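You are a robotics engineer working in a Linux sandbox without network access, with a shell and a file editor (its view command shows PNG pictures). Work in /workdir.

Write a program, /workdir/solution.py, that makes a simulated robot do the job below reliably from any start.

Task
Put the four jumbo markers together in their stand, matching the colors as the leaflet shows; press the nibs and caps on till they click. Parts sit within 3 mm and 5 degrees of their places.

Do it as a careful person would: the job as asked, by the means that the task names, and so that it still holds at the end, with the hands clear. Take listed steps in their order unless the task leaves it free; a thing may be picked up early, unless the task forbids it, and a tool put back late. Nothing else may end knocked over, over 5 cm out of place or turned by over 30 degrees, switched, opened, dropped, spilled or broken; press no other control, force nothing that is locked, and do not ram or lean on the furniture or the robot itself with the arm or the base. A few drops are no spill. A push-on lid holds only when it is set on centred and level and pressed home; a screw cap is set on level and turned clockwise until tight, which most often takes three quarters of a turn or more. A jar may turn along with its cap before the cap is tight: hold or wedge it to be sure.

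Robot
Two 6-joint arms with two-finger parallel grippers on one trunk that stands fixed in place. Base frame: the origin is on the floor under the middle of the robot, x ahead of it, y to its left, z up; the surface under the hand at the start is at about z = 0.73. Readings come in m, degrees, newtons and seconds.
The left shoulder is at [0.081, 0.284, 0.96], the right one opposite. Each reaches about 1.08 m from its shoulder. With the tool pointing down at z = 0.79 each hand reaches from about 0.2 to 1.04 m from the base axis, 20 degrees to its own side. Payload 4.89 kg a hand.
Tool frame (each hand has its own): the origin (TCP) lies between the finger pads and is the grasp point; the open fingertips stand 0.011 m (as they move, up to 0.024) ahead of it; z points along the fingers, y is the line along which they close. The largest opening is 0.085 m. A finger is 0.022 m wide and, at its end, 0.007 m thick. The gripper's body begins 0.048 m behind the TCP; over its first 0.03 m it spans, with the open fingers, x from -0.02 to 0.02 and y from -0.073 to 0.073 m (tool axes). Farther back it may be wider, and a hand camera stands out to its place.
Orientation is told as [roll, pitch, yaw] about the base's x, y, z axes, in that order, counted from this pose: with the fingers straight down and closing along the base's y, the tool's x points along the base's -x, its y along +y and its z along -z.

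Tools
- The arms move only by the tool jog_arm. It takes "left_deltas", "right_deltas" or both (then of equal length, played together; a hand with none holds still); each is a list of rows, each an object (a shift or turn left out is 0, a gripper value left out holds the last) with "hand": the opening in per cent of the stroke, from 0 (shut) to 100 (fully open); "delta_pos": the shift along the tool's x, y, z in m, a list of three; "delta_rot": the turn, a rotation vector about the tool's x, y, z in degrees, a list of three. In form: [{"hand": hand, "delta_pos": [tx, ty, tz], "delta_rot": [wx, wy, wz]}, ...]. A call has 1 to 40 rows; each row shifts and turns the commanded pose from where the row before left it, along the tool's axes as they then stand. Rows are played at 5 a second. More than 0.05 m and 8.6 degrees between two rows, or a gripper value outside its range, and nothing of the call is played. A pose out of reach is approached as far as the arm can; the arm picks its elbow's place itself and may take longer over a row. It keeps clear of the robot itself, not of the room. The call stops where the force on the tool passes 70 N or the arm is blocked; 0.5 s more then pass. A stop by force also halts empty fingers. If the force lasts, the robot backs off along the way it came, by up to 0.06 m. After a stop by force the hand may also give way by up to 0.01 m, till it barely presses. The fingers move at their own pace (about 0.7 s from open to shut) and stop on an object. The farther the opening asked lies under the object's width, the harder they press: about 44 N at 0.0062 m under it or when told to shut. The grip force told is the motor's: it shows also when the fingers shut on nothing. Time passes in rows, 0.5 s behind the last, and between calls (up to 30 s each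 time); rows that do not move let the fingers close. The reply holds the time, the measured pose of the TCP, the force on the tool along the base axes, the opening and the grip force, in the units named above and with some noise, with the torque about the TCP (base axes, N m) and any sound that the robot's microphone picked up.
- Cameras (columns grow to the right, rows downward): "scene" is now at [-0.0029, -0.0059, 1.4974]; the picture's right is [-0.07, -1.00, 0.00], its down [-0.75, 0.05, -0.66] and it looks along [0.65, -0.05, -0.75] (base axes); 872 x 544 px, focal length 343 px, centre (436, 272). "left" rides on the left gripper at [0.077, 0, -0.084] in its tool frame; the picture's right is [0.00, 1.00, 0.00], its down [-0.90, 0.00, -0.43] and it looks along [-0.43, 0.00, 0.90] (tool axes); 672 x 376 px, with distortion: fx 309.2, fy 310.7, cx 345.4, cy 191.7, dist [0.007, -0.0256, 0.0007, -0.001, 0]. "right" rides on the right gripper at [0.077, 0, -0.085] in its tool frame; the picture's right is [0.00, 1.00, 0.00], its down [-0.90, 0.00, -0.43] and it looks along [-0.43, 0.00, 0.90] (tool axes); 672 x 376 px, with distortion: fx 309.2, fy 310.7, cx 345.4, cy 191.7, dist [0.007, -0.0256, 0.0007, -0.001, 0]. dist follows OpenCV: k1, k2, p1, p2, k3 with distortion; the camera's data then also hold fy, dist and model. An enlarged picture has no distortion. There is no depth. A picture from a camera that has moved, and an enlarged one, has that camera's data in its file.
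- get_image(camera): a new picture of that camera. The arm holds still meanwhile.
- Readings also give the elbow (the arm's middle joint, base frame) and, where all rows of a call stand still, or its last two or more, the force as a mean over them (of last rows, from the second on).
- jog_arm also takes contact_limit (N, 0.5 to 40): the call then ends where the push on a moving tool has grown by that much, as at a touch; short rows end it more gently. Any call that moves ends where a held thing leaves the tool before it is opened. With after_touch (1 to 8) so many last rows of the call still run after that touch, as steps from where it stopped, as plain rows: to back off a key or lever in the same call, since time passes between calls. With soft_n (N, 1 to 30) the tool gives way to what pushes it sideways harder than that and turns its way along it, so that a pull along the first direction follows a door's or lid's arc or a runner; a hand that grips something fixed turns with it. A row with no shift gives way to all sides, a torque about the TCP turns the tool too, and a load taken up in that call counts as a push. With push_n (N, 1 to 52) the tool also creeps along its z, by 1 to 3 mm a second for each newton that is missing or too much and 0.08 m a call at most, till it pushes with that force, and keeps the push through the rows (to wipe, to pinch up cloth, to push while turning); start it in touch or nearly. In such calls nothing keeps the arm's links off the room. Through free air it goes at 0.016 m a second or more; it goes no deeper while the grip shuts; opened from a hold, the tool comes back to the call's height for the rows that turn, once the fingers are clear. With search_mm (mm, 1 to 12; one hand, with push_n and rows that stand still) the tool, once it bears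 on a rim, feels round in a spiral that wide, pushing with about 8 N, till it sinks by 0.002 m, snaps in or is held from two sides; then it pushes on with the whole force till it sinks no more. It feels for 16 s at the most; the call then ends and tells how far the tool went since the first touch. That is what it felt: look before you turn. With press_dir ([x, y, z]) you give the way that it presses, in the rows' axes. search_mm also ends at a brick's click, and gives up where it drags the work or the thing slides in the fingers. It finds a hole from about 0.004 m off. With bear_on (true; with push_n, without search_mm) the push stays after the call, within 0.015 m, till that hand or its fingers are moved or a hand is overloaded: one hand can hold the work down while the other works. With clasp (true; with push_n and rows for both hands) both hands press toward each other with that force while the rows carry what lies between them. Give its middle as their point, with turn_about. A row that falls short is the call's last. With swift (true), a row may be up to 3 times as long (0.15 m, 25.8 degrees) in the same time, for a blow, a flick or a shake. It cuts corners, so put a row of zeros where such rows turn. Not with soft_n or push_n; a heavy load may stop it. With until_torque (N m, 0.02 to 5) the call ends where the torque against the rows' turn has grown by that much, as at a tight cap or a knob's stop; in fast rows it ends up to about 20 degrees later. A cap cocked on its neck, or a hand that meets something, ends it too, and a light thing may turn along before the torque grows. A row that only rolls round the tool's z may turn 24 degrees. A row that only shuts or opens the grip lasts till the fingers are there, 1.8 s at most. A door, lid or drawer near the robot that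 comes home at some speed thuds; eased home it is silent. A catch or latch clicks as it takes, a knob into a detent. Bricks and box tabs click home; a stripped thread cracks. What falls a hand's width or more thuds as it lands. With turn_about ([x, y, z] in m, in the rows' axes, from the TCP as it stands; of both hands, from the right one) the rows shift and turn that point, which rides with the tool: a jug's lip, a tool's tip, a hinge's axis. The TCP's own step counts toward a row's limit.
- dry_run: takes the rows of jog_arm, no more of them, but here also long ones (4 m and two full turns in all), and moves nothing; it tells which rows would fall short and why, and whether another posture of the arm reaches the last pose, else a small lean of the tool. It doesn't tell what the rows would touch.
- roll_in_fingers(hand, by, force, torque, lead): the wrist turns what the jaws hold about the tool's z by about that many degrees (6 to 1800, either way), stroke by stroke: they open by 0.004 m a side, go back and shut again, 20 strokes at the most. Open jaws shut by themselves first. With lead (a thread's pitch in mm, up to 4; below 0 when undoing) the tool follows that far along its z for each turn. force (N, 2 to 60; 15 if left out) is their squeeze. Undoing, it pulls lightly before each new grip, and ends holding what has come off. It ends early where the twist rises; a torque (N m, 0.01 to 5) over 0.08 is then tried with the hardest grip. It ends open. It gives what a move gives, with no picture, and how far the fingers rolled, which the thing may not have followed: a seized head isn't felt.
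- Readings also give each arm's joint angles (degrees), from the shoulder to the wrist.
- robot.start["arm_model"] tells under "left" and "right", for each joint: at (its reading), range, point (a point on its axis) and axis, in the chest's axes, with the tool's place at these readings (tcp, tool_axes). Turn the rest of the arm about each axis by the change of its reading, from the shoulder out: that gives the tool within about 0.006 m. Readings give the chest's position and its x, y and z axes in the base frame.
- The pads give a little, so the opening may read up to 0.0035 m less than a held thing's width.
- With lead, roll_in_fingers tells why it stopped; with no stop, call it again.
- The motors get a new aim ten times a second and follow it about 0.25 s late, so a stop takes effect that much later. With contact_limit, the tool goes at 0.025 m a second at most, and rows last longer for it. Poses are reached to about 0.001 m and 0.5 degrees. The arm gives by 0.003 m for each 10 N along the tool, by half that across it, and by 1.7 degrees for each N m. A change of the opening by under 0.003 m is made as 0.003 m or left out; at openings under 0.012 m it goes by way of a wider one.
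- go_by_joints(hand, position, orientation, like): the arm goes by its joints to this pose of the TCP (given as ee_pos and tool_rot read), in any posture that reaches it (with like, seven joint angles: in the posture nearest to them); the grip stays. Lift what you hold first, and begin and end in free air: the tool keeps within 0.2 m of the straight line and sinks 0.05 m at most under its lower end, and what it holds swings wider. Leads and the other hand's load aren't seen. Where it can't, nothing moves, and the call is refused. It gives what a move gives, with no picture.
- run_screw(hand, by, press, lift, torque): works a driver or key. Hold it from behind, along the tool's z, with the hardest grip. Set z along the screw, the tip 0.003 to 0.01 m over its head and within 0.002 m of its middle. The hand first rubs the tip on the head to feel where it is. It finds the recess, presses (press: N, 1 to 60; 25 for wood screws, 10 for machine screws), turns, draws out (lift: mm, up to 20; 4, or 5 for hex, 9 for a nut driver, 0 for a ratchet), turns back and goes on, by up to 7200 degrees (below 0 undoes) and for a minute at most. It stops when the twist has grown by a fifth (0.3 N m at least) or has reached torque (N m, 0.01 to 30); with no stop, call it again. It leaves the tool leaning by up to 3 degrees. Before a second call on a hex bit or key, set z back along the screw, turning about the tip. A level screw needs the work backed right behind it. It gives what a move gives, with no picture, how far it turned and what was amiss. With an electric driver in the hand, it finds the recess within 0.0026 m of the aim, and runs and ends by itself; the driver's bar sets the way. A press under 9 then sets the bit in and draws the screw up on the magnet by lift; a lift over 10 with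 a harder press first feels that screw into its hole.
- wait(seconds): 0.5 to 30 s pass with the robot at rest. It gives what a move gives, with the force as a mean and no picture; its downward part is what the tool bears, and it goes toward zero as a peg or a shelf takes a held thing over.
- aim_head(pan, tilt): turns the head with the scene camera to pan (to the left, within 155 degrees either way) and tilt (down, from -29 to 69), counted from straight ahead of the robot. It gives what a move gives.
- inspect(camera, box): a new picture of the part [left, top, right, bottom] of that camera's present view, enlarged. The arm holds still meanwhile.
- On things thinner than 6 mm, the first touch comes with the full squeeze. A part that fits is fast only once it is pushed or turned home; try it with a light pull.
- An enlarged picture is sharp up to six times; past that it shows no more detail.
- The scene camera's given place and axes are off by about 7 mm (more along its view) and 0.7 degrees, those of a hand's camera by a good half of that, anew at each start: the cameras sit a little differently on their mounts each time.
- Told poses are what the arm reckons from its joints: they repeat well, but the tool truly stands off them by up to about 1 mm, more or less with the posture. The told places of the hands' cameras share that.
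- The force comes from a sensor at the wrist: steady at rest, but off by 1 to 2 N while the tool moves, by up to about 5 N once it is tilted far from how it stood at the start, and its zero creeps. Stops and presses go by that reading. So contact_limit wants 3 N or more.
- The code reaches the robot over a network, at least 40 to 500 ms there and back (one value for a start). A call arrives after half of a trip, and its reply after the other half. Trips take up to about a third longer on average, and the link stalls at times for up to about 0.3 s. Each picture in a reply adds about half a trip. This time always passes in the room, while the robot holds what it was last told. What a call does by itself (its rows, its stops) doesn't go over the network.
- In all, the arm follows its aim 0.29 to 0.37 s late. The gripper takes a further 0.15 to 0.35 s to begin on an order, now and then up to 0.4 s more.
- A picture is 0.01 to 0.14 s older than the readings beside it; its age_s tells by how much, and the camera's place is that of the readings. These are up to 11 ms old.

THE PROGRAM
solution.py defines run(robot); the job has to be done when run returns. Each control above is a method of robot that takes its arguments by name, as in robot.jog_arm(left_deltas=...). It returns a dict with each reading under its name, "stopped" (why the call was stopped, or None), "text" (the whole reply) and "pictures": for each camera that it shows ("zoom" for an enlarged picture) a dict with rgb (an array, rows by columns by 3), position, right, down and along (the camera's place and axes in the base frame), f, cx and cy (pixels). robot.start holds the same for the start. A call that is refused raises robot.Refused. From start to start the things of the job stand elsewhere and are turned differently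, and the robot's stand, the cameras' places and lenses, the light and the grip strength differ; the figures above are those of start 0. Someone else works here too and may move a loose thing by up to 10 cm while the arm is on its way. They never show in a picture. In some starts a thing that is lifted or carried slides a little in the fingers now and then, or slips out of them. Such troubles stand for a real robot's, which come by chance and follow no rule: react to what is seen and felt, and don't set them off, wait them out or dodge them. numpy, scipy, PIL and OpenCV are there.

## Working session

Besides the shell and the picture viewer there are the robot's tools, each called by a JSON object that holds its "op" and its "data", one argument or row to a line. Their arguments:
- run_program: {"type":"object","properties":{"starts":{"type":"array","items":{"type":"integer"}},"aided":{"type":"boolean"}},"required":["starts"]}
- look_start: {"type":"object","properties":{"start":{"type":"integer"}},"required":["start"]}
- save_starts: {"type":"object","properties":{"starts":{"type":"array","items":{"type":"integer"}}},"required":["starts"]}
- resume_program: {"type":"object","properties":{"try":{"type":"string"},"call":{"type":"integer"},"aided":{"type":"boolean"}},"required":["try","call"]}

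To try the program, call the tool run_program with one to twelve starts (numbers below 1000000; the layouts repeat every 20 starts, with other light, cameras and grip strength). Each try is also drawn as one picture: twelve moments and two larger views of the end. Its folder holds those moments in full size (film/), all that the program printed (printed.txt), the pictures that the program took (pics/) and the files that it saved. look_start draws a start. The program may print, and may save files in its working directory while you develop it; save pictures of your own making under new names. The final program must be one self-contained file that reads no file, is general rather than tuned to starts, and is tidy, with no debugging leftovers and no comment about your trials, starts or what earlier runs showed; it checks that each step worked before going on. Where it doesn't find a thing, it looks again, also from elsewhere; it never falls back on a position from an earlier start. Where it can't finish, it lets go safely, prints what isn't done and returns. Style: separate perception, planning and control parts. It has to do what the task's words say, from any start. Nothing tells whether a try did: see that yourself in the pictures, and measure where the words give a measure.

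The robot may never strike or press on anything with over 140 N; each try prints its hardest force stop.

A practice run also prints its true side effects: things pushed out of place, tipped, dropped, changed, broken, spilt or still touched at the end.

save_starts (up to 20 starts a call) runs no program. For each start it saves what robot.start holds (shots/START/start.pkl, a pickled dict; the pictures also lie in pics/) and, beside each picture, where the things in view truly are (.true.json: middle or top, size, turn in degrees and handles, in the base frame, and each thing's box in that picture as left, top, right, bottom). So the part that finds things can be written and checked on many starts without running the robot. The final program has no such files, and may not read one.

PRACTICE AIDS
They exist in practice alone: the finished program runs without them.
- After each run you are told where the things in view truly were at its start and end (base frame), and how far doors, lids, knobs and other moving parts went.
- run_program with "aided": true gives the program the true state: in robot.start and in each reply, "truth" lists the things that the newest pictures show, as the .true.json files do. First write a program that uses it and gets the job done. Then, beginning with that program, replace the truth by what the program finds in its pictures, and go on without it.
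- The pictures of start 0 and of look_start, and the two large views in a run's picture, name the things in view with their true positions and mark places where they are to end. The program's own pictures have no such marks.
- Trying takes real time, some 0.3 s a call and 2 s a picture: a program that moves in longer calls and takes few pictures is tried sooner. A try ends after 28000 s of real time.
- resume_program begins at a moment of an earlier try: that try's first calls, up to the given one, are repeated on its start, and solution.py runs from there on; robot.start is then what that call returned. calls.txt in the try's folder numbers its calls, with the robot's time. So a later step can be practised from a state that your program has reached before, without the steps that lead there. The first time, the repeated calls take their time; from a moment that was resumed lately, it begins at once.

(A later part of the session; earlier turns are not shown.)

```bash
cd /workdir; cat src/f_job.py
```

```text
# ======================================================================================
# The job
# ======================================================================================

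ROUNDS = 6  # tries at each part
HEAD_AIMS = ((0, 50), (15, 50), (-15, 50), (0, 62), (0, 38))  # pan, tilt
RING_VIEWS = ((70, 0, 0.27), (0, 30, 0.24), (-70, 0, 0.27), (0, -30, 0.22), (0, 0, 0.18),
              (35, 20, 0.3), (-35, -15, 0.3))  # the tool's yaw and tilt, and the camera's distance
SEARCH_SPOTS = ((-0.01, 0.25), (-0.1, 0.08), (0.13, 0.33), (-0.08, 0.48),
                (0.1, 0.1), (0.18, 0.5))  # from the stand: ahead, and toward the hand's own side
LINE_UPS, TOUCHES, NUDGE = 3, 5, 0.7 * MM  # for a part that catches on a rim
HOLD_PUSH, TOP_PUSH, LIGHT_PUSH = 27, 55, 8  # N
ENTERED, SEATED = 3 * MM, 3 * MM  # how far past the rim, and how near its seat, a part has to be
CLOSED = 1 * MM  # a joint that is this tight has clicked, heard or not
SIDESTEPS = (0, 1.5 * MM, -1.5 * MM)  # for fingertips that land on an edge beside their part


class Job:
    def __init__(self, robot):
        self.link = Link(robot)
        self.arms = {hand: Arm(self.link, hand) for hand in HANDS}
        self.board, self.arm = None, None  # the arm at work; the other one is parked
        self.home = set()  # the parts that were seen in their seats
        self.clicked = set()  # those that were heard to click
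        self.misses = collections.Counter()  # how often each part escaped a grasp
        self.nudges = collections.Counter()  # how often each part was nudged

    def work(self):
        self.get_to_know()
        for name in STEPS:
            for attempt, colour in itertools.product(range(ROUNDS), self.order(name)):
                if (name, colour) not in self.home and self.is_due(name, colour):
                    try:
                        self.assemble(name, colour, attempt)
                    except Setback as setback:
                        print(f"{colour} {name}: {setback}")
                        self.let_go()
                        if (name, colour) in self.board.loose:
                            self.board.forget_around(self.board.loose[name, colour].pose.foot)

    def order(self, name):
        """The colours, those whose parts lie on the side of the arm at work first."""
        def far(colour):
            part = self.board.loose.get((name, colour))
            return part is None or self.board.hands_for(part.pose.foot)[0] != self.arm.hand
        return sorted(COLOURS, key=far)

    def is_due(self, name, colour):
        return all((earlier, colour) in self.home for earlier in STEPS[:STEPS.index(name)])

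    def undone(self):
        return [f"{colour} {name}" for name in STEPS for colour in COLOURS if (name, colour) not in self.home]

    # ---- Getting to know the table

    def get_to_know(self):
        """Find the board, check each hand's camera on it, and look over both sides."""
        self.find_board()
        views = []
        for hand in HANDS:
            self.use(hand)
            self.calibrate()
            with contextlib.suppress(Setback):
                views.append(self.overview(SEARCH_SPOTS[0]))
                self.note_parts(views[-1])
        self.board.leaflet = leaflet_foot(views, self.board.frame)

    def find_board(self):
        for hand, arm in self.arms.items():
            arm.move(Frame(np.array([0.36, 0.33 * HANDS[hand], 1.2]), TOOL_DOWN))
        for pan, tilt in HEAD_AIMS:
            view = self.link.scene()
            for stand, slots in map(stand_from_rings, itertools.islice(find_rings(view, TABLE_HINT - TABLE_LEVEL), 4)):
                close = self.link.scene(view.project(stand.origin), 0.36 * view.scale(stand.origin))
                if len(ring_outlines(close, stand)) > 1:
                    self.board = Board(stand, slots, clutter_heights(view, stand))
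                    return
            self.link.call("aim_head", pan=pan, tilt=tilt)
        raise Setback("the stand wasn't found")

    def park(self, arm):
        spot = self.board.frame.to_world([0, 0.36 * HANDS[arm.hand], 0])
        if np.linalg.norm(arm.tool.origin[1:] - (spot[1], 1.2)) > 0.02:
            arm.travel([Frame(np.array([x, spot[1], 1.2]), TOOL_DOWN) for x in (0.36, 0.42)], Obstacles(self.board))

    def use(self, hand):
        """Put this arm to work, with the other one out of its way."""
        for arm in self.arms.values():
            if arm.hand != hand:
                self.park(arm)
        self.arm = self.arms[hand]

    def calibrate(self):
        """Measure the camera's mount and the stand's place by looking at the rings from several sides."""
        arm, board, sightings = self.arm, self.board, []
        for yaw, tilt, distance in RING_VIEWS:
            axes = tool_axes(board.yaw + yaw * HANDS[arm.hand], tilt)
            eye = arm.mount.origin + distance * arm.mount.axes @ unit(np.array([0, -0.1, 1]))
            with contextlib.suppress(Setback):
                arm.travel([Frame(board.frame.origin - axes @ eye, axes)], Obstacles(board))
                view = arm.look(board.frame.origin, 0.42 if yaw else 0.28)
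                outlines = ring_outlines(view, board.frame)
                sightings += [(arm.tool, view, outlines)] if len(outlines) > 2 else []
            if len(sightings) >= 4:
                mount, stand, error = calibrate(sightings, arm.mount, board.frame, board.slots)
                if error < 0.4 * MM:
                    break
        else:
            raise Setback(f"the {arm.hand} hand's camera couldn't be checked on the stand")
        arm.mount = mount
        if arm.hand == next(iter(HANDS)):
            board.place(stand)
        else:
            arm.offset = board.frame.origin - stand.origin

    def view_from(self, points, ways, distance, width, without=()):
        """Look at the points from the first of these directions that the arm can take."""
        arm, board = self.arm, self.board
        goals = viewpoints(arm.hand, arm.tool, arm.mount, points, ways, distance, width, Obstacles(board, without))
        arm.travel(goals, Obstacles(board))
        arm.open(STROKE)
        return arm.look(points.mean(axis=0), width)

    def note_parts(self, view):
        """Update the loose parts from this view, and give those that it shows by name and colour."""
        board = self.board
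        cut_off = [(KINDS[part.name].pieces, part.pose) for part in board.loose.values()
                   if not in_full_view(view, part)]
        clear = view.without(board.marker_solids() + cut_off)
        seen = {(part.name, colour): part for colour in COLOURS for part in find_parts(clear, colour, board)
                if in_full_view(view, part)}
        for key, part in list(seen.items()):
            if key in board.loose and part.share < min(0.7, board.loose[key].share):
                continue
            board.loose = {other: known for other, known in board.loose.items()
                           if known.colour != part.colour or other in seen or not clash(view, known, part)}
            board.loose[key] = part
        return seen

    def overview(self, spot):
        board = self.board
        target = board.frame.to_world([(spot[0], spot[1] * HANDS[self.arm.hand], 0.09)])
        ways = [sight_line(board.yaw + 180, elevation) for elevation in (84, 75, 65)]
        return self.view_from(target, ways, 0.33, 0.52)

    def search(self, key):
        """Look over the table until the part is found, on the side of the arm at work first."""
        hands = sorted(HANDS, key=lambda hand: hand != self.arm.hand)
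        for spots, hand in itertools.product((SEARCH_SPOTS[:2], SEARCH_SPOTS[2:]), hands):
            self.use(hand)
            for spot in spots:
                with contextlib.suppress(Setback):
                    if key in self.note_parts(self.overview(spot)) and self.board.loose[key].share > 0.7:
                        return
        if key not in self.board.loose:
            raise Setback("it is nowhere to be seen")

    def locate(self, name, colour):
        """The part's sighting, measured well enough to plan a grasp."""
        key, kind, board = (name, colour), KINDS[name], self.board
        if key not in board.loose:
            self.search(key)
        part = board.loose[key]
        if board.in_rack(part.pose):
            return part
        self.use(board.hands_for(part.pose.foot)[0])
        ends, views = part.pose.at(np.array([[-0.015], [kind.length + 0.015]])) + 0.005 * UP, []
        for end in (0, 180):
            ways = [sight_line(azimuth(part.pose.axis) + end + aside, elevation)
                    for elevation in (42, 52, 62, 75) for aside in (15, -15, 35, -35)]
            views.append(self.view_from(ends, ways, 0.2, 0.1 + kind.length, [key]))
        found = [seen[key] for seen in map(self.note_parts, views) if key in seen]
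        part = orient([view.without(board.marker_solids()) for view in views], found or [part], board)
        if part.share < 0.55:
            board.loose.pop(key, None)
            raise Setback("it isn't where it was seen before")
        board.loose[key] = part
        return part

    # ---- Taking and laying down

    def fetch(self, name, colour):
        """Take a part in a hold that suits its marker, first getting it into the open if need be."""
        for _ in range(5):
            part = self.locate(name, colour)
            plan = None if self.misses[name, colour] % 2 else self.approach(part, strict=True)
            if not plan and self.nudge(part):
                self.misses[name, colour] = 0
                continue
            grasp, direct = plan or self.approach(part, strict=False) or (None, False)
            if grasp is None:
                self.make_room(part)
                continue
            self.pick(part, grasp)
            if direct:
                return
            self.lay_down()
        raise Setback("it couldn't be brought into the open")

    def make_room(self, part):
        """Take away a part that lies close beside this one."""
        for key in self.board.neighbours(part):
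            other = self.locate(*key)
            plan = self.approach(other, strict=False)
            if plan:
                self.pick(other, plan[0])
                self.lay_down()
                return
        raise Setback("the fingers have no room to take it")

    def approach(self, part, strict):
        """Bring a hand over the part; gives its grasp, and whether that leads straight to the marker."""
        plans = pick_plans(part, self.board, strict)
        for hand, grasp, direct in put_last(4 * self.misses[part.name, part.colour], plans):
            self.use(hand)
            ready, goal = grasp.ready(part.pose), grasp.tool(part.pose)
            with contextlib.suppress(NoWay):
                self.arm.travel([ready], Obstacles(self.board), goal.origin - ready.origin, grasp.opening)
                return grasp, direct
        return None

    def sight_again(self, part):
        """From above the part: measure it once more."""
        kind, key = KINDS[part.name], (part.name, part.colour)
        view = self.arm.look(part.pose.at(0.6 * kind.length), 0.06 + kind.length)
        now = refine([view.without(self.board.marker_solids())], part, self.board)
        if now.share < 0.5 or np.linalg.norm(now.pose.at(kind.grip) - part.pose.at(kind.grip)) > 8 * MM:
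            del self.board.loose[key]
            raise Setback("it isn't where it was seen before")
        self.board.loose[key] = now
        return now

    def nudge(self, part):
        """Roll or drag a part away from what it lies against; tells whether there was a way to do so."""
        key = part.name, part.colour
        for hand, nudge, yaw in put_last(max(self.nudges[key] - 1, 0), nudge_plans(part, self.board)):
            self.use(hand)
            arm, (tool, _) = self.arm, next(nudge.strokes(part.pose, yaw))
            try:
                arm.travel([tool.shifted(0.05 * UP)], Obstacles(self.board), -0.05 * UP, nudge.opening)
            except NoWay:
                continue
            part = self.sight_again(part)
            self.nudges[key] += 1
            for tool, shift in nudge.strokes(part.pose, yaw):
                if not any(arm.land(tool.shifted(aside * tool.axes[:, 0])) for aside in SIDESTEPS):
                    break
                arm.shift(-TOUCH * GIVE_DOWN * UP)
                arm.shift(shift, 5 * MM if nudge.along else 2 * MM, contact_limit=3 * TOUCH)
                arm.shift(7 * MM * UP, MM)
            else:
                part.pose = nudge.result(part.pose)
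            arm.shift(0.05 * UP)
            return True
        return False

    def pick(self, part, grasp):
        """From above the part: take it and lift it."""
        arm, board, key = self.arm, self.board, (part.name, part.colour)
        part = self.sight_again(part)
        goal, ready = grasp.tool(part.pose), grasp.ready(part.pose)
        arm.settle(ready.shifted(-0.015 * UP))
        self.misses[key] += 1
        if arm.lower(goal) and arm.tool.origin[2] > goal.origin[2] + 2 * MM:
            raise Setback("the fingers met something on the way down")
        arm.shut()
        if not -3.5 * MM < arm.width - grasp.width < 2.5 * MM:
            arm.open(grasp.opening)
            raise Setback("the fingers didn't close on it as they should")
        arm.load = Load(board.loose.pop(key), grasp, grasp.held(part.pose, arm.tool))
        self.misses[key] -= 1
        self.nudges[key] = 0
        arm.move(ready, step=0.015)

    def lay_down(self):
        """Lay the held part on a free spot of the mat, or else put it back where it was."""
        arm, board, load = self.arm, self.board, self.arm.load
        back = tool_for(load.held, load.part.pose, tool_angles(load.grasp.tool(load.part.pose).axes)[0])
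        spots = itertools.chain(lay_downs(arm.hand, load.grasp, load.held, board), [back])
        above = arm.travel((spot.shifted(0.045 * UP) for spot in spots), Obstacles(board))
        arm.settle(above.shifted(-0.012 * UP))
        self.set_down(0.034)

    def set_down(self, depth):
        """Lower the held part until it rests, by `depth` at the most, and let go of it."""
        arm, load, rest = self.arm, self.arm.load, self.arm.force
        arm.feed(depth, TOUCH, rest)
        arm.ease(rest)
        part = Sighting(load.part.name, load.part.colour, load.held.moved_by(arm.tool), 0.5)
        self.board.loose[part.name, part.colour] = part
        arm.open(load.grasp.opening)
        arm.shift(0.05 * UP)

    def let_go(self):
        """After a setback: get the hand clear, and put down what it still holds."""
        arm = self.arm
        with contextlib.suppress(Setback):
            if arm.shift(0.04 * UP, 5 * MM, contact_limit=2 * TOUCH):
                arm.shift(-0.05 * arm.tool.axes[:, 2], 5 * MM, contact_limit=2 * TOUCH)
        for put_down in (self.lay_down, lambda: self.set_down(arm.tool.origin[2] - self.board.level(TABLE_LEVEL))):
            with contextlib.suppress(Setback):
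                if arm.load:
                    put_down()

    # ---- Putting together

    def assemble(self, name, colour, attempt):
        """Get one part into its place, and check that it is there."""
        kind, key = KINDS[name], (name, colour)
        proud = self.inspect_marker(name, colour) if attempt else None
        if proud is None:
            self.clicked.discard(key)
            self.fetch(name, colour)
            with self.listening(key):
                self.insert(kind, colour, STEPS.index(name))
            proud = self.inspect_marker(name, colour)
        if proud is None:
            raise Setback("it isn't on its marker")
        if proud > SEATED or kind.clicks and key not in self.clicked:
            with self.listening(key):
                self.press_home(name, colour, proud)
            proud = self.inspect_marker(name, colour)
        if proud is None or proud > SEATED:
            raise Setback("it hasn't gone home")
        if kind.clicks and key not in self.clicked and (attempt == 0 or proud > CLOSED):
            raise Setback("it hasn't clicked")
        self.home.add(key)

    @contextlib.contextmanager
    def listening(self, key):
        """Take any click that is heard meanwhile for this part's."""
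        clicks = self.link.clicks
        try:
            yield
        finally:
            if self.link.clicks > clicks:
                self.clicked.add(key)

    def line_up(self, kind, colour, step):
        """Hold the part over its marker and measure both; gives the tool's yaw there."""
        arm, board, load = self.arm, self.board, self.arm.load
        marker, top = board.markers[colour], board.markers[colour].at(marker_top(step))
        aside = 0.025 if abs(load.held.axis[0]) < 0.4 else 0.0  # lets the camera see past an upright hand's load
        goal = arm.travel((tool_for(load.held, Pose(top + 0.055 * UP + aside * heading(yaw), UP), yaw)
                           for yaw in seating_yaws(arm.hand, kind, load.held, colour, board)), Obstacles(board))
        yaw = tool_angles(goal.axes)[0]
        high = arm.look(top + 0.05 * UP + aside / 2 * heading(yaw), 0.26)
        unmarked = high.without([(marker_pieces(step), marker)])
        load.held, share = pose_in_hand(unmarked, arm.tool, colour, kind, load.held)
        if share < 0.45:
            raise Setback("it can't be made out in the fingers")
        views = [high.without([(kind.pieces, load.held.moved_by(arm.tool))])]
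        arm.move(tool_for(load.held, Pose(top + 0.015 * UP + aside * heading(yaw), UP), yaw), step=0.02)
        views.append(arm.look(top, 0.18).without([(kind.pieces, load.held.moved_by(arm.tool))]))
        marker, share = marker_pose(views, colour, step, marker)
        if share < 0.45:
            raise Setback("its marker can't be made out")
        board.markers[colour] = marker
        return yaw

    def insert(self, kind, colour, step):
        """Bring the held part down into or onto its marker, and let go of it there."""
        arm, board = self.arm, self.board
        clear, depth = marker_top(step) - kind.mouth, kind.mouth - kind.seat - kind.release
        for _ in range(LINE_UPS):
            yaw = self.line_up(kind, colour, step)
            mouth = board.markers[colour].at(kind.mouth)
            arm.settle(tool_for(arm.load.held, Pose(mouth + (clear + 3 * MM) * UP, UP), yaw))
            rest = arm.wrench()
            if self.enter(kind, mouth, yaw, rest):
                spare = 0 if kind.release else 1.5 * MM
                arm.feed(depth + spare - arm.sunk(mouth), HOLD_PUSH if kind.clicks else LIGHT_PUSH, rest[0])
                arm.ease(rest[0])
                if arm.sunk(mouth) > depth - 0.015:
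                    board.done[colour] = step + 1
                    arm.open(2 * kind.radius + PLAYS[1])
                    arm.shift((max(kind.length - kind.grip, 0.02) + 0.03) * UP)
                    return
            arm.shift((arm.sunk(mouth) + clear + 0.02) * UP, 5 * MM)
        raise Setback("it catches on its marker")

    def enter(self, kind, mouth, yaw, rest):
        """Lower the held part past the rim; where it lands on that, lift it and try again nearer the middle."""
        arm = self.arm
        for _ in range(TOUCHES):
            arm.feed(ENTERED + 1.5 * MM - arm.sunk(mouth), LIGHT_PUSH, rest[0])
            if abs(arm.sunk(mouth)) > ENTERED:  # it is in, or it has landed on something above the rim
                return arm.sunk(mouth) > 0
            foot = arm.load.held.moved_by(arm.tool).foot
            rim = unit(arm.touch_point(rest, foot[2]) - foot)
            arm.ease(rest[0])
            mouth = mouth + (NUDGE if kind.clicks else -NUDGE) * rim  # a sleeve goes toward the touch, a rod away
            arm.shift(2.5 * MM * UP)
            arm.settle(tool_for(arm.load.held, Pose(np.array([*mouth[:2], foot[2] + 2.5 * MM]), UP), yaw))
        return False

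    def inspect_marker(self, name, colour):
        """How far the part stands proud of its seat, or None if it isn't on its marker."""
        board, step = self.board, STEPS.index(name)
        top, views = marker_top(step + 1), []
        ends = board.markers[colour].at(np.array([[-0.012], [top + 0.016]]))
        for side in (1, -1):
            ways = [sight_line(board.yaw + 180 + side * aside, elevation)
                    for elevation in (38, 48) for aside in (32, 20, 8)]
            views.append(self.view_from(ends, ways, 0.2, 0.08 + 1.5 * top, [colour]))
        board.markers[colour], proud = seating(views, colour, name, board.markers[colour])
        board.done[colour] = step + (proud is not None)
        return proud

    def press_home(self, name, colour, proud):
        """Press on the part from above: on a nib's shoulder with the neck between the fingertips, else on its top."""
        arm, board, kind = self.arm, self.board, KINDS[name]
        width, height = (2 * NECK_RADIUS, NECK[0]) if name == "nib" else (0.0, kind.length)
        point, opening = board.markers[colour].at(kind.seat + proud + height), width and width + 6 * MM
        above = point + UP * (tip_reach(width) + 0.04)
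        goals = (Frame(above, tool_axes(yaw)) for yaw in press_yaws(arm.hand, point, opening, colour, board))
        goal = arm.travel(goals, Obstacles(board), opening=opening)
        arm.settle(goal.shifted(-0.012 * UP))
        rest = arm.force
        arm.lower(goal.shifted(-0.038 * UP))
        if width:
            arm.shut()
        arm.feed(max(proud, 0) + 7 * MM, TOP_PUSH if kind.clicks else LIGHT_PUSH, rest)
        arm.ease(rest)
        if width:
            arm.open(opening)
        arm.shift(0.045 * UP)

    def finish(self):
        """Leave the hands empty and clear of the table."""
        for _ in range(4 if self.arm else 0):
            with contextlib.suppress(Setback):
                if not self.arm.load:
                    self.park(self.arm)
                    return
            self.let_go()


def run(robot):
    job = Job(robot)
    try:
        job.work()
    except Setback as setback:
        print(f"Stopped: {setback}")
    finally:
        job.finish()
    undone = job.undone()
    print(f"Not done: {', '.join(undone)}." if undone else "All four markers are put together.")
```

```bash
cd /workdir; cat src/d_plan.py
```

```text
# ======================================================================================
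# Planning
# ======================================================================================

STROKE, TIP = 0.085, 0.011  # the widest opening, and half the width of a finger
TOOL_DOWN = np.diag([-1.0, 1.0, -1.0])
TRAVEL_ROOM, GRASP_ROOM = 12 * MM, 1.2 * MM
PLAYS = (14 * MM, 9 * MM, 5.5 * MM)  # how much wider than a part the fingers open, the roomiest first
ROLLS, DRAGS = np.arange(0.004, 0.033, 0.004), np.geomspace(0.025, 0.33, 8)  # how far a part may be nudged


class Board:
    """The board with its stand and racks, the clutter around it, and the parts last seen on it."""

    def __init__(self, frame, slots, heights):
        self.slots = slots
        self.place(frame)
        free = heights[..., None] <= np.arange(0, WALL + CELL, CELL)
        free[-1, :, 0] = False
        self.room = (ndimage.distance_transform_edt(free) - 0.5) * CELL
        self.covered = ndimage.binary_erosion(heights > 0, iterations=3, border_value=1)
        self.leaflet = None  # the two ends of its foot, once a hand's camera has shown them
        self.done = dict.fromkeys(COLOURS, 0)  # how many parts each marker has
        self.loose = {}  # (name, colour): Sighting

    def place(self, frame):
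        self.frame, self.yaw = frame, azimuth(frame.axes[:, 0])
        self.markers = {colour: Pose(frame.to_world([0, y, 0]), UP) for colour, y in self.slots.items()}

    def level(self, height):
        return self.frame.origin[2] + height

    def floor(self, point, margin):
        """The level of what lies under this point, with everything grown by the margin."""
        x, y, _ = self.frame.to_local(point)
        return next(box[4] for box in (STAND, *RACKS, MAT, TABLE)
                    if max(box[0] - x, x - box[1], box[2] - y, y - box[3]) < margin)

    def nearest_hole(self, point):
        """The bottom of the rack's hole that is nearest to this point."""
        holes = self.frame.to_world([(RACK_X, y, MAT_LEVEL) for y in ROW])
        return holes[np.linalg.norm(holes - point, axis=1).argmin()]

    def in_rack(self, pose):
        return pose.axis[2] > 0.95 and np.linalg.norm(pose.foot - self.nearest_hole(pose.foot)) < 0.01

    def has_room(self, kind, pose):
        """Whether a part could be here without cutting through the stand, a rack or a marker."""
        spine = pose.at(np.linspace(kind.radius, kind.length - kind.radius, 12)[:, None])
        return self.in_rack(pose) or Obstacles(self, self.loose).clearance(spine, np.zeros(12)) > 0

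    def cells(self, points):
        return np.clip((self.frame.to_local(points) - (*MAP_LOW, TABLE_LEVEL)) / CELL, 0, np.array(self.room.shape) - 1)

    def leaflet_gaps(self, points):
        """How far the points are in front of the leaflet's face, and how far beyond its nearer side."""
        if self.leaflet is None:
            return np.ones((2, len(points)))
        way, offsets = self.leaflet[1] - self.leaflet[0], points - self.leaflet.mean(axis=0)
        face = sight_line(azimuth(way) + 90, LEAFLET_LEAN)
        return offsets @ face - MM, np.abs(offsets @ unit(way)) - np.linalg.norm(way) / 2

    def is_cluttered(self, point):
        row, column, _ = np.round(self.cells(point)).astype(int)
        return self.covered[row, column] or self.frame.to_local(point)[0] < MAP_LOW[0] - 0.07

    def still_loose(self, colour):
        return STEPS[self.done[colour]:]

    def marker_solids(self, without=()):
        return [(marker_pieces(self.done[colour]), pose) for colour, pose in self.markers.items()
                if colour not in without]

    def forget_around(self, point):
        self.loose = {key: part for key, part in self.loose.items() if np.linalg.norm(part.pose.foot - point) > 0.1}

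    def neighbours(self, part):
        """The other parts that lie close beside this one, the nearest first."""
        def spine(sighting):
            return sighting.pose.at(np.linspace(0, KINDS[sighting.name].length, 8)[:, None])
        gaps = {key: np.linalg.norm(spine(other)[:, None] - spine(part), axis=2).min()
                for key, other in self.loose.items() if other is not part and not self.in_rack(other.pose)}
        return [key for key in sorted(gaps, key=gaps.get) if gaps[key] < 0.05]

    def hands_for(self, point):
        """The hands that may work at this point, the nearer first."""
        y = self.frame.to_local(point)[1]
        return sorted((hand for hand, side in HANDS.items() if side * y > -0.12), key=lambda hand: -HANDS[hand] * y)


class Obstacles:
    """Everything on the table as boxes, cylinders, the leaflet and the clutter map, but for the things left out.

    The map is coarse: it holds for the fingertips only if `strict`, and never in front of the leaflet.
    """

    def __init__(self, board, without=(), strict=False):
        self.board, self.strict = board, strict
        grown = np.array([-1, 1, -1, 1, 0]) * MM
        boxes = np.array([TABLE] + [grown + box for box in (MAT, STAND, *STOPS, *RACKS)])
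        self.low = np.column_stack([boxes[:, [0, 2]], np.full(len(boxes), -1.0)])
        self.high = boxes[:, [1, 3, 4]]
        peg = [(True, [(0, PEG_RADIUS / MM), (PEG_HEIGHT / MM, PEG_RADIUS / MM)])]
        solids = [(peg, Pose(board.frame.to_world([PEG_X, y, MAT_LEVEL]), UP)) for y in ROW]
        solids += [(KINDS[part.name].pieces, part.pose) for key, part in board.loose.items() if key not in without]
        solids += board.marker_solids(without)
        rods = [(pose.at((c[0][0] + c[-1][0]) / 2 * MM), pose.axis, (c[-1][0] - c[0][0]) / 2 * MM,
                 (max(r for _, r in c) + 1) * MM) for pieces, pose in solids for _, c in pieces]
        self.middles, self.axes, self.halves, self.radii = map(np.array, zip(*rods))

    def clearance(self, centres, radii):
        """The least gap between these spheres and anything else."""
        local = self.board.frame.to_local(centres)[:, None]
        out = np.maximum(self.low - local, local - self.high)
        boxes = np.linalg.norm(np.maximum(out, 0), axis=2) + np.minimum(out.max(axis=2), 0)
        along = centres @ self.axes.T - (self.middles * self.axes).sum(axis=1)
        squares = (centres ** 2).sum(axis=1)[:, None] - 2 * centres @ self.middles.T + (self.middles ** 2).sum(axis=1)
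        across = np.sqrt(np.maximum(squares - along ** 2, 0)) - self.radii
        along = np.abs(along) - self.halves
        rods = np.hypot(np.maximum(across, 0), np.maximum(along, 0)) + np.minimum(np.maximum(across, along), 0)
        clutter = ndimage.map_coordinates(self.board.room, self.board.cells(centres).T, order=1, mode="nearest")
        before, beside = self.board.leaflet_gaps(centres)
        clutter += (radii < 0.008) * np.where(beside < 0, 1, 0 if self.strict else 2 * CELL)
        gaps = [boxes.min(axis=1), rods.min(axis=1), np.maximum(before, beside), clutter]
        return (np.min(gaps, axis=0) - radii).min()


def tool_axes(yaw, tilt=0.0, roll=0.0):
    """Fingers down, then tilted (above 0 the camera's side goes down) and turned about the vertical."""
    return turn("ZYX", [yaw, -tilt, roll]) @ TOOL_DOWN


def tool_angles(axes):
    return Rotation.from_matrix(axes @ TOOL_DOWN).as_euler("ZYX", degrees=True) * (1, -1, 1)


def tip_reach(opening):
    """How far the fingertips stand ahead of the TCP: they swing forward as they close."""
    return np.sqrt(0.0575 ** 2 - (opening / 2 - 0.0057) ** 2) - 0.033


def finger_points(opening):
    """Points on the surface of each finger, in the tool's frame."""
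    outline = [(0, 0), (0, 3.7), (0, 7.5), (5, 0), (5, 11), (10, 0), (10, 13.5), (16, 0), (16, 14), (23, 0),
               (23, 15), (30, 0), (30, 15.5), (37, 0), (37, 17)]  # mm back from the tip and out from the pad
    return np.array([[(x, side * (opening / 2 + out * MM), tip_reach(opening) - back * MM)
                      for x in np.linspace(-TIP, TIP, 4) for back, out in outline] for side in (1, -1)])


def hand_spheres(opening, load=None):
    """The gripper, and the (kind, pose) that it holds, as rows of x, y, z, radius in the tool's frame."""
    tip, inner = tip_reach(opening), opening / 2
    spheres = [(*point, 0) for point in finger_points(opening).reshape(-1, 3)]
    spheres += [(x, side * (inner + 0.018), tip - back, 0.015) for side in (1, -1)
                for x in (-0.007, 0.007) for back in (0.05, 0.062)]
    spheres += [(0, side * 0.045, z, 0.022) for side in (1, -1) for z in (-0.06, -0.08)]
    spheres += [(0, 0, z, 0.044) for z in (-0.09, -0.115, -0.14, -0.17, -0.2)]
    spheres += [(0.083, 0, -0.096, 0.024), (0.055, 0, -0.115, 0.022)]  # the camera and its bracket
    spheres += [(-0.04, 0, z, 0.032) for z in (-0.097, -0.123)]
    if load:
        kind, pose = load
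        spheres += [(*pose.at(h), kind.radius) for h in np.linspace(0.5 * kind.radius, kind.length - kind.radius, 6)]
    return np.array(spheres, float)


def arm_posture(hand, tool):
    """The yaw that the arm's joints add up to, and its links as spheres; None where it can't get there."""
    side, pointing = HANDS[hand], tool.axes[:, 2]
    base, wrist = np.array([0.06, 0.42 * side, 0.96]), tool.origin - 0.242 * pointing
    radius = np.linalg.norm((wrist - base)[:2])
    if radius < 0.17:
        return None
    yaw = azimuth(wrist - base) + side * np.degrees(np.arcsin(0.134 / radius))
    outward = side * heading(yaw + 90)
    link = unit(np.cross(pointing, heading(yaw + 90)))
    knuckle = wrist - 0.1 * link
    forearm = knuckle + 0.134 * outward
    span = np.linalg.norm(forearm - base)
    twist = np.degrees(np.arctan2(-link @ tool.axes[:, 1], -link @ tool.axes[:, 0]))
    if not 0.14 < span < 0.805 or abs(twist) > 172 or (forearm - base) @ heading(yaw) < 0.04:
        return None
    along = (span ** 2 + 0.425 ** 2 - 0.392 ** 2) / (2 * span)
    way = (forearm - base) / span
    elbow = base + along * way + np.sqrt(0.425 ** 2 - along ** 2) * np.cross(way, heading(yaw + 90))
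    centres = [wrist, wrist - 0.025 * pointing, knuckle, (knuckle + forearm) / 2, *np.linspace(forearm, elbow, 6)]
    return yaw + twist, np.column_stack([centres, np.full(len(centres), 0.066)])


def clearance(hand, tool, spheres, obstacles):
    """The least gap between the arm with its hand and anything else; far below 0 if out of reach."""
    posture = arm_posture(hand, tool)
    if posture is None:
        return -1.0
    centres = np.concatenate([tool.to_world(spheres[:, :3]), posture[1][:, :3]])
    return obstacles.clearance(centres, np.concatenate([spheres[:, 3], posture[1][:, 3]]))


def line(hand, start, goal, step, swing):
    """Frames from just after start to goal; a wide turn goes the way round that the wrist allows."""
    first, last = (np.array([*tool.origin, *tool_angles(tool.axes)]) for tool in (start, goal))
    change, postures = last - first, [arm_posture(hand, tool) for tool in (start, goal)]
    joints = postures[1][0] - postures[0][0] if all(postures) and abs(wrap(change[3])) > 10 else 0.0
    change[3] = joints + wrap(change[3] - joints)
    count = int(np.ceil(max(np.linalg.norm(change[:3]) / step, np.linalg.norm(change[3:]) / swing, 1)))
    return [Frame(x[:3], tool_axes(*x[3:])) for x in np.linspace(first, first + change, count + 1)[1:]]


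def is_clear(hand, start, corners, spheres, obstacles):
    """Whether the way through these corners keeps its distance, as far as its two ends allow."""
    tight = [clearance(hand, tool, spheres, obstacles) for tool in (start, corners[-1])]
    for a, b in zip([start] + corners, corners):
        for tool in line(hand, a, b, 0.015, 6):
            allowed = [gap + 0.15 * np.linalg.norm(tool.origin - end.origin)
                       for gap, end in zip(tight, (start, corners[-1]))]
            if clearance(hand, tool, spheres, obstacles) < min(TRAVEL_ROOM, *allowed) - MM:
                return False
    return tight[1] > 0


def routes(hand, start, goal, spheres, obstacles):
    """Free ways from start to goal as lists of corners: straight, or up, across and down."""
    def over(tool, z, upright):
        return Frame(np.array([*tool.origin[:2], z]), tool_axes(tool_angles(tool.axes)[0]) if upright else tool.axes)

    high, ways = max(start.origin[2], goal.origin[2]), [[goal]]
    for rise, upright in itertools.product((0, 0.03, 0.06, 0.1, 0.15, 0.22), (False, True)):
        corners = [over(tool, high + rise, upright) for tool in (start, goal) if high + rise - tool.origin[2] > 0.005]
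        ways += [corners + [goal]] if corners and (rise or not upright) else []
    return (way for way in ways if is_clear(hand, start, way, spheres, obstacles))


@dataclass
class Grasp:
    """A way to take a part, told relative to the part so that it can follow a better measurement."""
    kind: Kind
    width: float  # of the part between the pads
    play: float  # how much wider the fingers open
    height: float  # of the point on the part's axis that the pads take
    depth: float  # how far below that point they reach
    yaw: float  # from the part's own azimuth; for a standing part, from the base's x
    tilt: float = 0.0
    roll: float = 0.0
    aside: float = 0.0  # level, across the line along which the fingers close

    @property
    def opening(self):
        return self.width + self.play

    def tool(self, pose):
        standing = abs(pose.axis[2]) > 0.9
        yaw = self.yaw + (0 if standing else azimuth(pose.axis))
        lowest = np.array([TIP * np.clip(self.tilt / 20, -1, 1), 0, tip_reach(self.width)])
        axes, beside = tool_axes(yaw, self.tilt, self.roll), np.array([self.aside, 0, self.depth])
        return Frame(pose.at(self.height) - axes @ (lowest + beside @ tool_axes(0, self.tilt)), axes)

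    def ready(self, pose):
        """Where the hand waits above the part."""
        above = max(pose.foot[2], pose.at(self.kind.length)[2]) - pose.at(self.height)[2]
        return self.tool(pose).shifted(UP * max(0.045, above + 0.03))

    def held(self, pose, tool):
        """The part's pose in the tool's frame, once the pads have centred it."""
        pose = pose.moved_by(tool.inverse())
        axis = unit(pose.axis * ((0, 1, 0) if abs(pose.axis[1]) > 0.7 else (1, 0, 1)))
        return Pose(pose.at(self.height) * (1, 0, 1) - self.height * axis, axis)

    def is_free(self, hand, pose, obstacles):
        tool, spheres = self.tool(pose), hand_spheres(self.opening)
        return all(clearance(hand, tool.shifted(UP * rise), spheres, obstacles) > GRASP_ROOM
                   for rise in (0, 0.005, 0.012, 0.02, 0.03, 0.045))


def direct_grasps(kind, pose, board):
    """Grasps from which the part can be set upright on its marker, the best first."""
    width, lean = 2 * kind.radius, angle_between(pose.axis, UP)
    if pose.axis[2] > 0.9:
        return [Grasp(kind, width, play, max(kind.grip, 0.014), 0.01, board.yaw + yaw)
                for play in PLAYS for yaw in (0, 30, -30, 60, -60, 90, -90)]
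    return [Grasp(kind, width, play, kind.grip, kind.radius - 2 * MM, yaw, hold - lean)
            for play in PLAYS for yaw in (0, 6, -6) for hold in (45, 55, 35, 62) if abs(hold - lean) < 60]


def other_grasps(kind, pose, board):
    """Grasps that only serve to lay the part down where there is more room, the best first."""
    width, depth = 2 * kind.radius, kind.radius - 2 * MM
    if abs(pose.axis[2]) > 0.9:
        return [Grasp(kind, width, play, kind.length / 2, 0.008, board.yaw + yaw, tilt)
                for play in PLAYS for tilt in (-55, 35) for yaw in range(-120, 121, 30)]
    spots = [(width, np.interp(share, (0, 1), kind.widest)) for share in (0.5, 0.25, 0.75, 0, 1)]
    spots += [(2 * NECK_RADIUS, NECK[0] + 0.012)] if kind is KINDS["nib"] else []
    sides = [Grasp(kind, across, play, height, depth - abs(roll) / 57 * (across + play + 0.012) / 2, yaw, tilt, roll)
             for rolls in ((0,), (7, -7), (13, -13)) for across, height in spots for play in PLAYS
             for tilt in (0, -25, 25, -45) for roll in rolls for yaw in (0, 180)]
    ends = [Grasp(kind, kind.length, play, kind.length / 2, depth, yaw, tilt, aside=aside * MM)
            for tilt in (0, -12, 12, -25, 25, -45) for play in PLAYS for yaw in (90, -90)
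            for aside in np.array([0, 4, -4]) + np.clip(0.45 * tilt, -9, 9)
            if kind.length + play < STROKE]
    return [grasp for grasp in sides + ends if grasp.depth > MM]


def tool_for(held, goal, yaw):
    """The tool frame that brings a part held so (in the tool's frame) to the goal pose."""
    in_hand = np.degrees(np.arctan2(-held.axis[0], -held.axis[2]))
    wanted = np.degrees(np.arctan2(goal.axis @ heading(yaw), goal.axis[2]))
    axes = tool_axes(yaw, wrap(in_hand - wanted) if abs(held.axis[1]) < 0.7 else 0)
    axes = Rotation.align_vectors([goal.axis], [axes @ held.axis])[0].as_matrix() @ axes
    return Frame(goal.foot - axes @ held.foot, axes)


def seating_yaws(hand, kind, held, colour, board):
    """The yaws with which a part held so can be brought down on its marker."""
    obstacles, spheres = Obstacles(board, [colour]), hand_spheres(2 * kind.radius + PLAYS[0])
    for yaw in board.yaw - HANDS[hand] * np.array([0, 20, -20, 40, -40, 60]):
        tool = tool_for(held, Pose(board.markers[colour].at(kind.seat), UP), yaw)
        if all(clearance(hand, tool.shifted(UP * rise), spheres, obstacles) > 3 * MM for rise in (0, 0.04, 0.1)):
            yield yaw


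def lay_downs(hand, grasp, held, board):
    """Tool frames that lay a held part on a free spot of the mat, where it can be taken anew."""
    kind, obstacles, spheres = grasp.kind, Obstacles(board), hand_spheres(grasp.opening)
    for y, way in itertools.product((0.22, 0.15, 0.29, 0.08, 0.0), (0, -45, 45, -90, 90)):
        axis = heading(board.yaw + way)
        middle = board.frame.to_world([-0.125, y * HANDS[hand], MAT_LEVEL + kind.radius])
        pose = Pose(middle - axis * kind.length / 2, axis)
        spine = pose.at(np.linspace(0, kind.length, 8)[:, None]) + 0.012 * UP
        if obstacles.clearance(spine, np.zeros(8)) < kind.radius + 0.011:
            continue
        if not direct_grasps(kind, pose, board)[0].is_free(hand, pose, obstacles):
            continue
        for rise, yaw in itertools.product((0, 3 * MM, 6 * MM), (0, 180)):
            tool = tool_for(held, pose, azimuth(axis) + yaw).shifted(UP * rise)
            if angle_between(tool.axes[:, 2], -UP) < 62 and clearance(hand, tool, spheres, obstacles) > 0:
                yield tool
                break


def pick_plans(part, board, strict=True):
    """(hand, grasp, whether it leads straight to the marker) for a loose part, the best first."""
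    kind, obstacles = KINDS[part.name], Obstacles(board, [(part.name, part.colour)], strict)
    for grasps in (direct_grasps, other_grasps):
        for hand, grasp in itertools.product(board.hands_for(part.pose.at(kind.grip)), grasps(kind, part.pose, board)):
            if grasp.is_free(hand, part.pose, obstacles):
                held = grasp.held(part.pose, grasp.tool(part.pose))
                direct = grasps is direct_grasps
                onward = (seating_yaws(hand, kind, held, part.colour, board) if direct
                          else lay_downs(hand, grasp, held, board))
                if next(onward, None) is not None:
                    yield hand, grasp, direct


@dataclass
class Nudge:
    """Moving a lying part with the fingertips bearing on its top: rolling it aside, or dragging it along."""
    kind: Kind
    side: float  # where the tips overhang it and it rolls to: 1 is to the left of its axis, -1 to the right
    aside: float = 0.0
    along: float = 0.0

    @property
    def opening(self):
        return max(np.ptp(self.kind.widest) - 0.035, 0)

    def way(self, pose):
        return self.side * heading(azimuth(pose.axis) + 90)

    def result(self, pose):
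        return Pose(pose.foot + self.aside * self.way(pose) + self.along * heading(azimuth(pose.axis)), pose.axis)

    def strokes(self, pose, yaw):
        """(tool, shift) for each stroke. A rolling part goes half as far as the tips, and makes room for them."""
        way, axes, gone = self.way(pose), tool_axes(azimuth(pose.axis) + yaw), 0.0
        top = pose.at(np.mean(self.kind.widest)) + (self.kind.radius + tip_reach(self.opening)) * UP
        while gone < self.aside + MM:
            behind = min(self.kind.radius + gone, 2 * TIP) - 1.5 * MM
            tool = Frame(top + (gone + TIP - behind) * way, axes)
            advance = min(behind - 1.5 * MM, self.aside + 2 * MM - gone)
            yield tool, self.result(pose).foot - pose.foot if self.along else 2 * advance * way
            gone += advance


def nudge_plans(part, board, asides=ROLLS, alongs=DRAGS):
    """(hand, nudge, yaw) that bring a lying part to where it can be taken: rolls first, then drags."""
    kind, pose, key = KINDS[part.name], part.pose, (part.name, part.colour)
    heights, left = np.linspace(*kind.widest, 9)[:, None], heading(azimuth(pose.axis) + 90)
    strict, obstacles = Obstacles(board, [key], strict=True), Obstacles(board, [key])

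    def openness(side):
        return strict.clearance(pose.at(heights) + 0.01 * (side * left + UP), np.zeros(9))

    def is_unhindered(nudge):
        spine = nudge.result(pose).at(heights)
        same_floor = board.floor(spine[4], -5 * MM) == board.floor(pose.at(heights[4]), 0)
        return same_floor and obstacles.clearance(spine, np.zeros(9)) > kind.radius - 3 * MM

    def has_room(hand, nudge, yaw):
        tools = (tool.shifted(share * shift) for tool, shift in nudge.strokes(pose, yaw)
                 for share in np.linspace(0, 1, 9))
        least = -2 * MM if abs(nudge.side) == 1 else MM  # tips that keep to one side miss what touches the other
        return all(clearance(hand, tool, hand_spheres(nudge.opening), obstacles) > least for tool in tools)

    def frees_it(nudge):
        moved = Sighting(*key, nudge.result(pose), 0)
        return any(pick_plans(moved, board)) or nudge.along and any(nudge_plans(moved, board, ROLLS[1::2], ()))

    sides = sorted((1, -1), key=lambda side: -openness(side))
    rolls = [[Nudge(kind, side, aside=aside) for aside in asides] for side in sides]
    drags = [[Nudge(kind, 0, along=sign * along) for along in alongs] for sign in (1, -1)]
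    nudges = [nudge for series in rolls + drags for nudge in itertools.takewhile(is_unhindered, series)]
    for nudge in sorted(nudges, key=lambda nudge: abs(nudge.along)) if abs(pose.axis[2]) < 0.1 else ():
        variants = [replace(nudge, side=side) for side in (0, 0.5, -0.5, sides[0])] if nudge.along else [nudge]
        ways = [way for way in itertools.product(board.hands_for(pose.foot), variants, (90, -90)) if has_room(*way)]
        if ways and frees_it(nudge):
            yield from ways


def put_last(count, plans):
    """The same plans, with so many of the first ones put last."""
    first = list(itertools.islice(plans, count))
    return itertools.chain(plans, first[::-1])


def press_yaws(hand, point, opening, colour, board):
    """The yaws with which the fingertips can bear down on this point of a marker."""
    obstacles, spheres = Obstacles(board, [colour]), hand_spheres(opening)
    for yaw in board.yaw - HANDS[hand] * np.array([0, 30, -30, 60, 90]):
        tool = Frame(point + UP * tip_reach(opening), tool_axes(yaw))
        if all(clearance(hand, tool.shifted(UP * rise), spheres, obstacles) > 3 * MM for rise in (-0.008, 0.04)):
            yield yaw


def sight_line(towards, elevation):
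    return heading(towards) * np.cos(np.radians(elevation)) + UP * np.sin(np.radians(elevation))


def is_framed(points, half_width):
    """Whether a hand's camera has these points (in its frame) in a wide enough view, clear of the open fingers."""
    right, down = (points[:, :2] / np.maximum(points[:, 2:], 0.01)).T
    centred = abs(right.mean()) < min(0.6, 1 - half_width) and 0.56 * half_width - 0.58 < down.mean() < 0.25
    return centred and np.all((np.abs(down) < 0.55) & ((down < 0.12) | (np.abs(right) < 0.27)))


def viewpoints(hand, now, mount, points, ways, distance, width, obstacles):
    """Tool frames from which the hand's camera sees so wide a patch around the points, from one of these directions."""
    spheres, yaw, middle = hand_spheres(STROKE), tool_angles(now.axes)[0], points.mean(axis=0)
    for way in ways:
        if obstacles.clearance(middle + way * np.linspace(0.004, distance, 40)[:, None], np.zeros(40)) < 4 * MM:
            continue
        options, eye = [], middle + distance * way
        for angles in itertools.product(obstacles.board.yaw + np.arange(-120, 121, 15), range(-45, 46, 15)):
            axes = tool_axes(*angles)
            camera = Frame(eye, axes @ mount.axes)
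            if is_framed(camera.to_local(points), width / distance / 2):
                squint = 1 + way @ camera.axes[:, 2]
                effort = abs(angles[0] - yaw) + 0.5 * abs(angles[0]) + abs(angles[1]) + 60 * squint
                options.append((effort, Frame(eye - axes @ mount.origin, axes)))
        for _, tool in sorted(options, key=lambda option: option[0])[:12]:
            if clearance(hand, tool, spheres, obstacles) > TRAVEL_ROOM:
                yield tool
```

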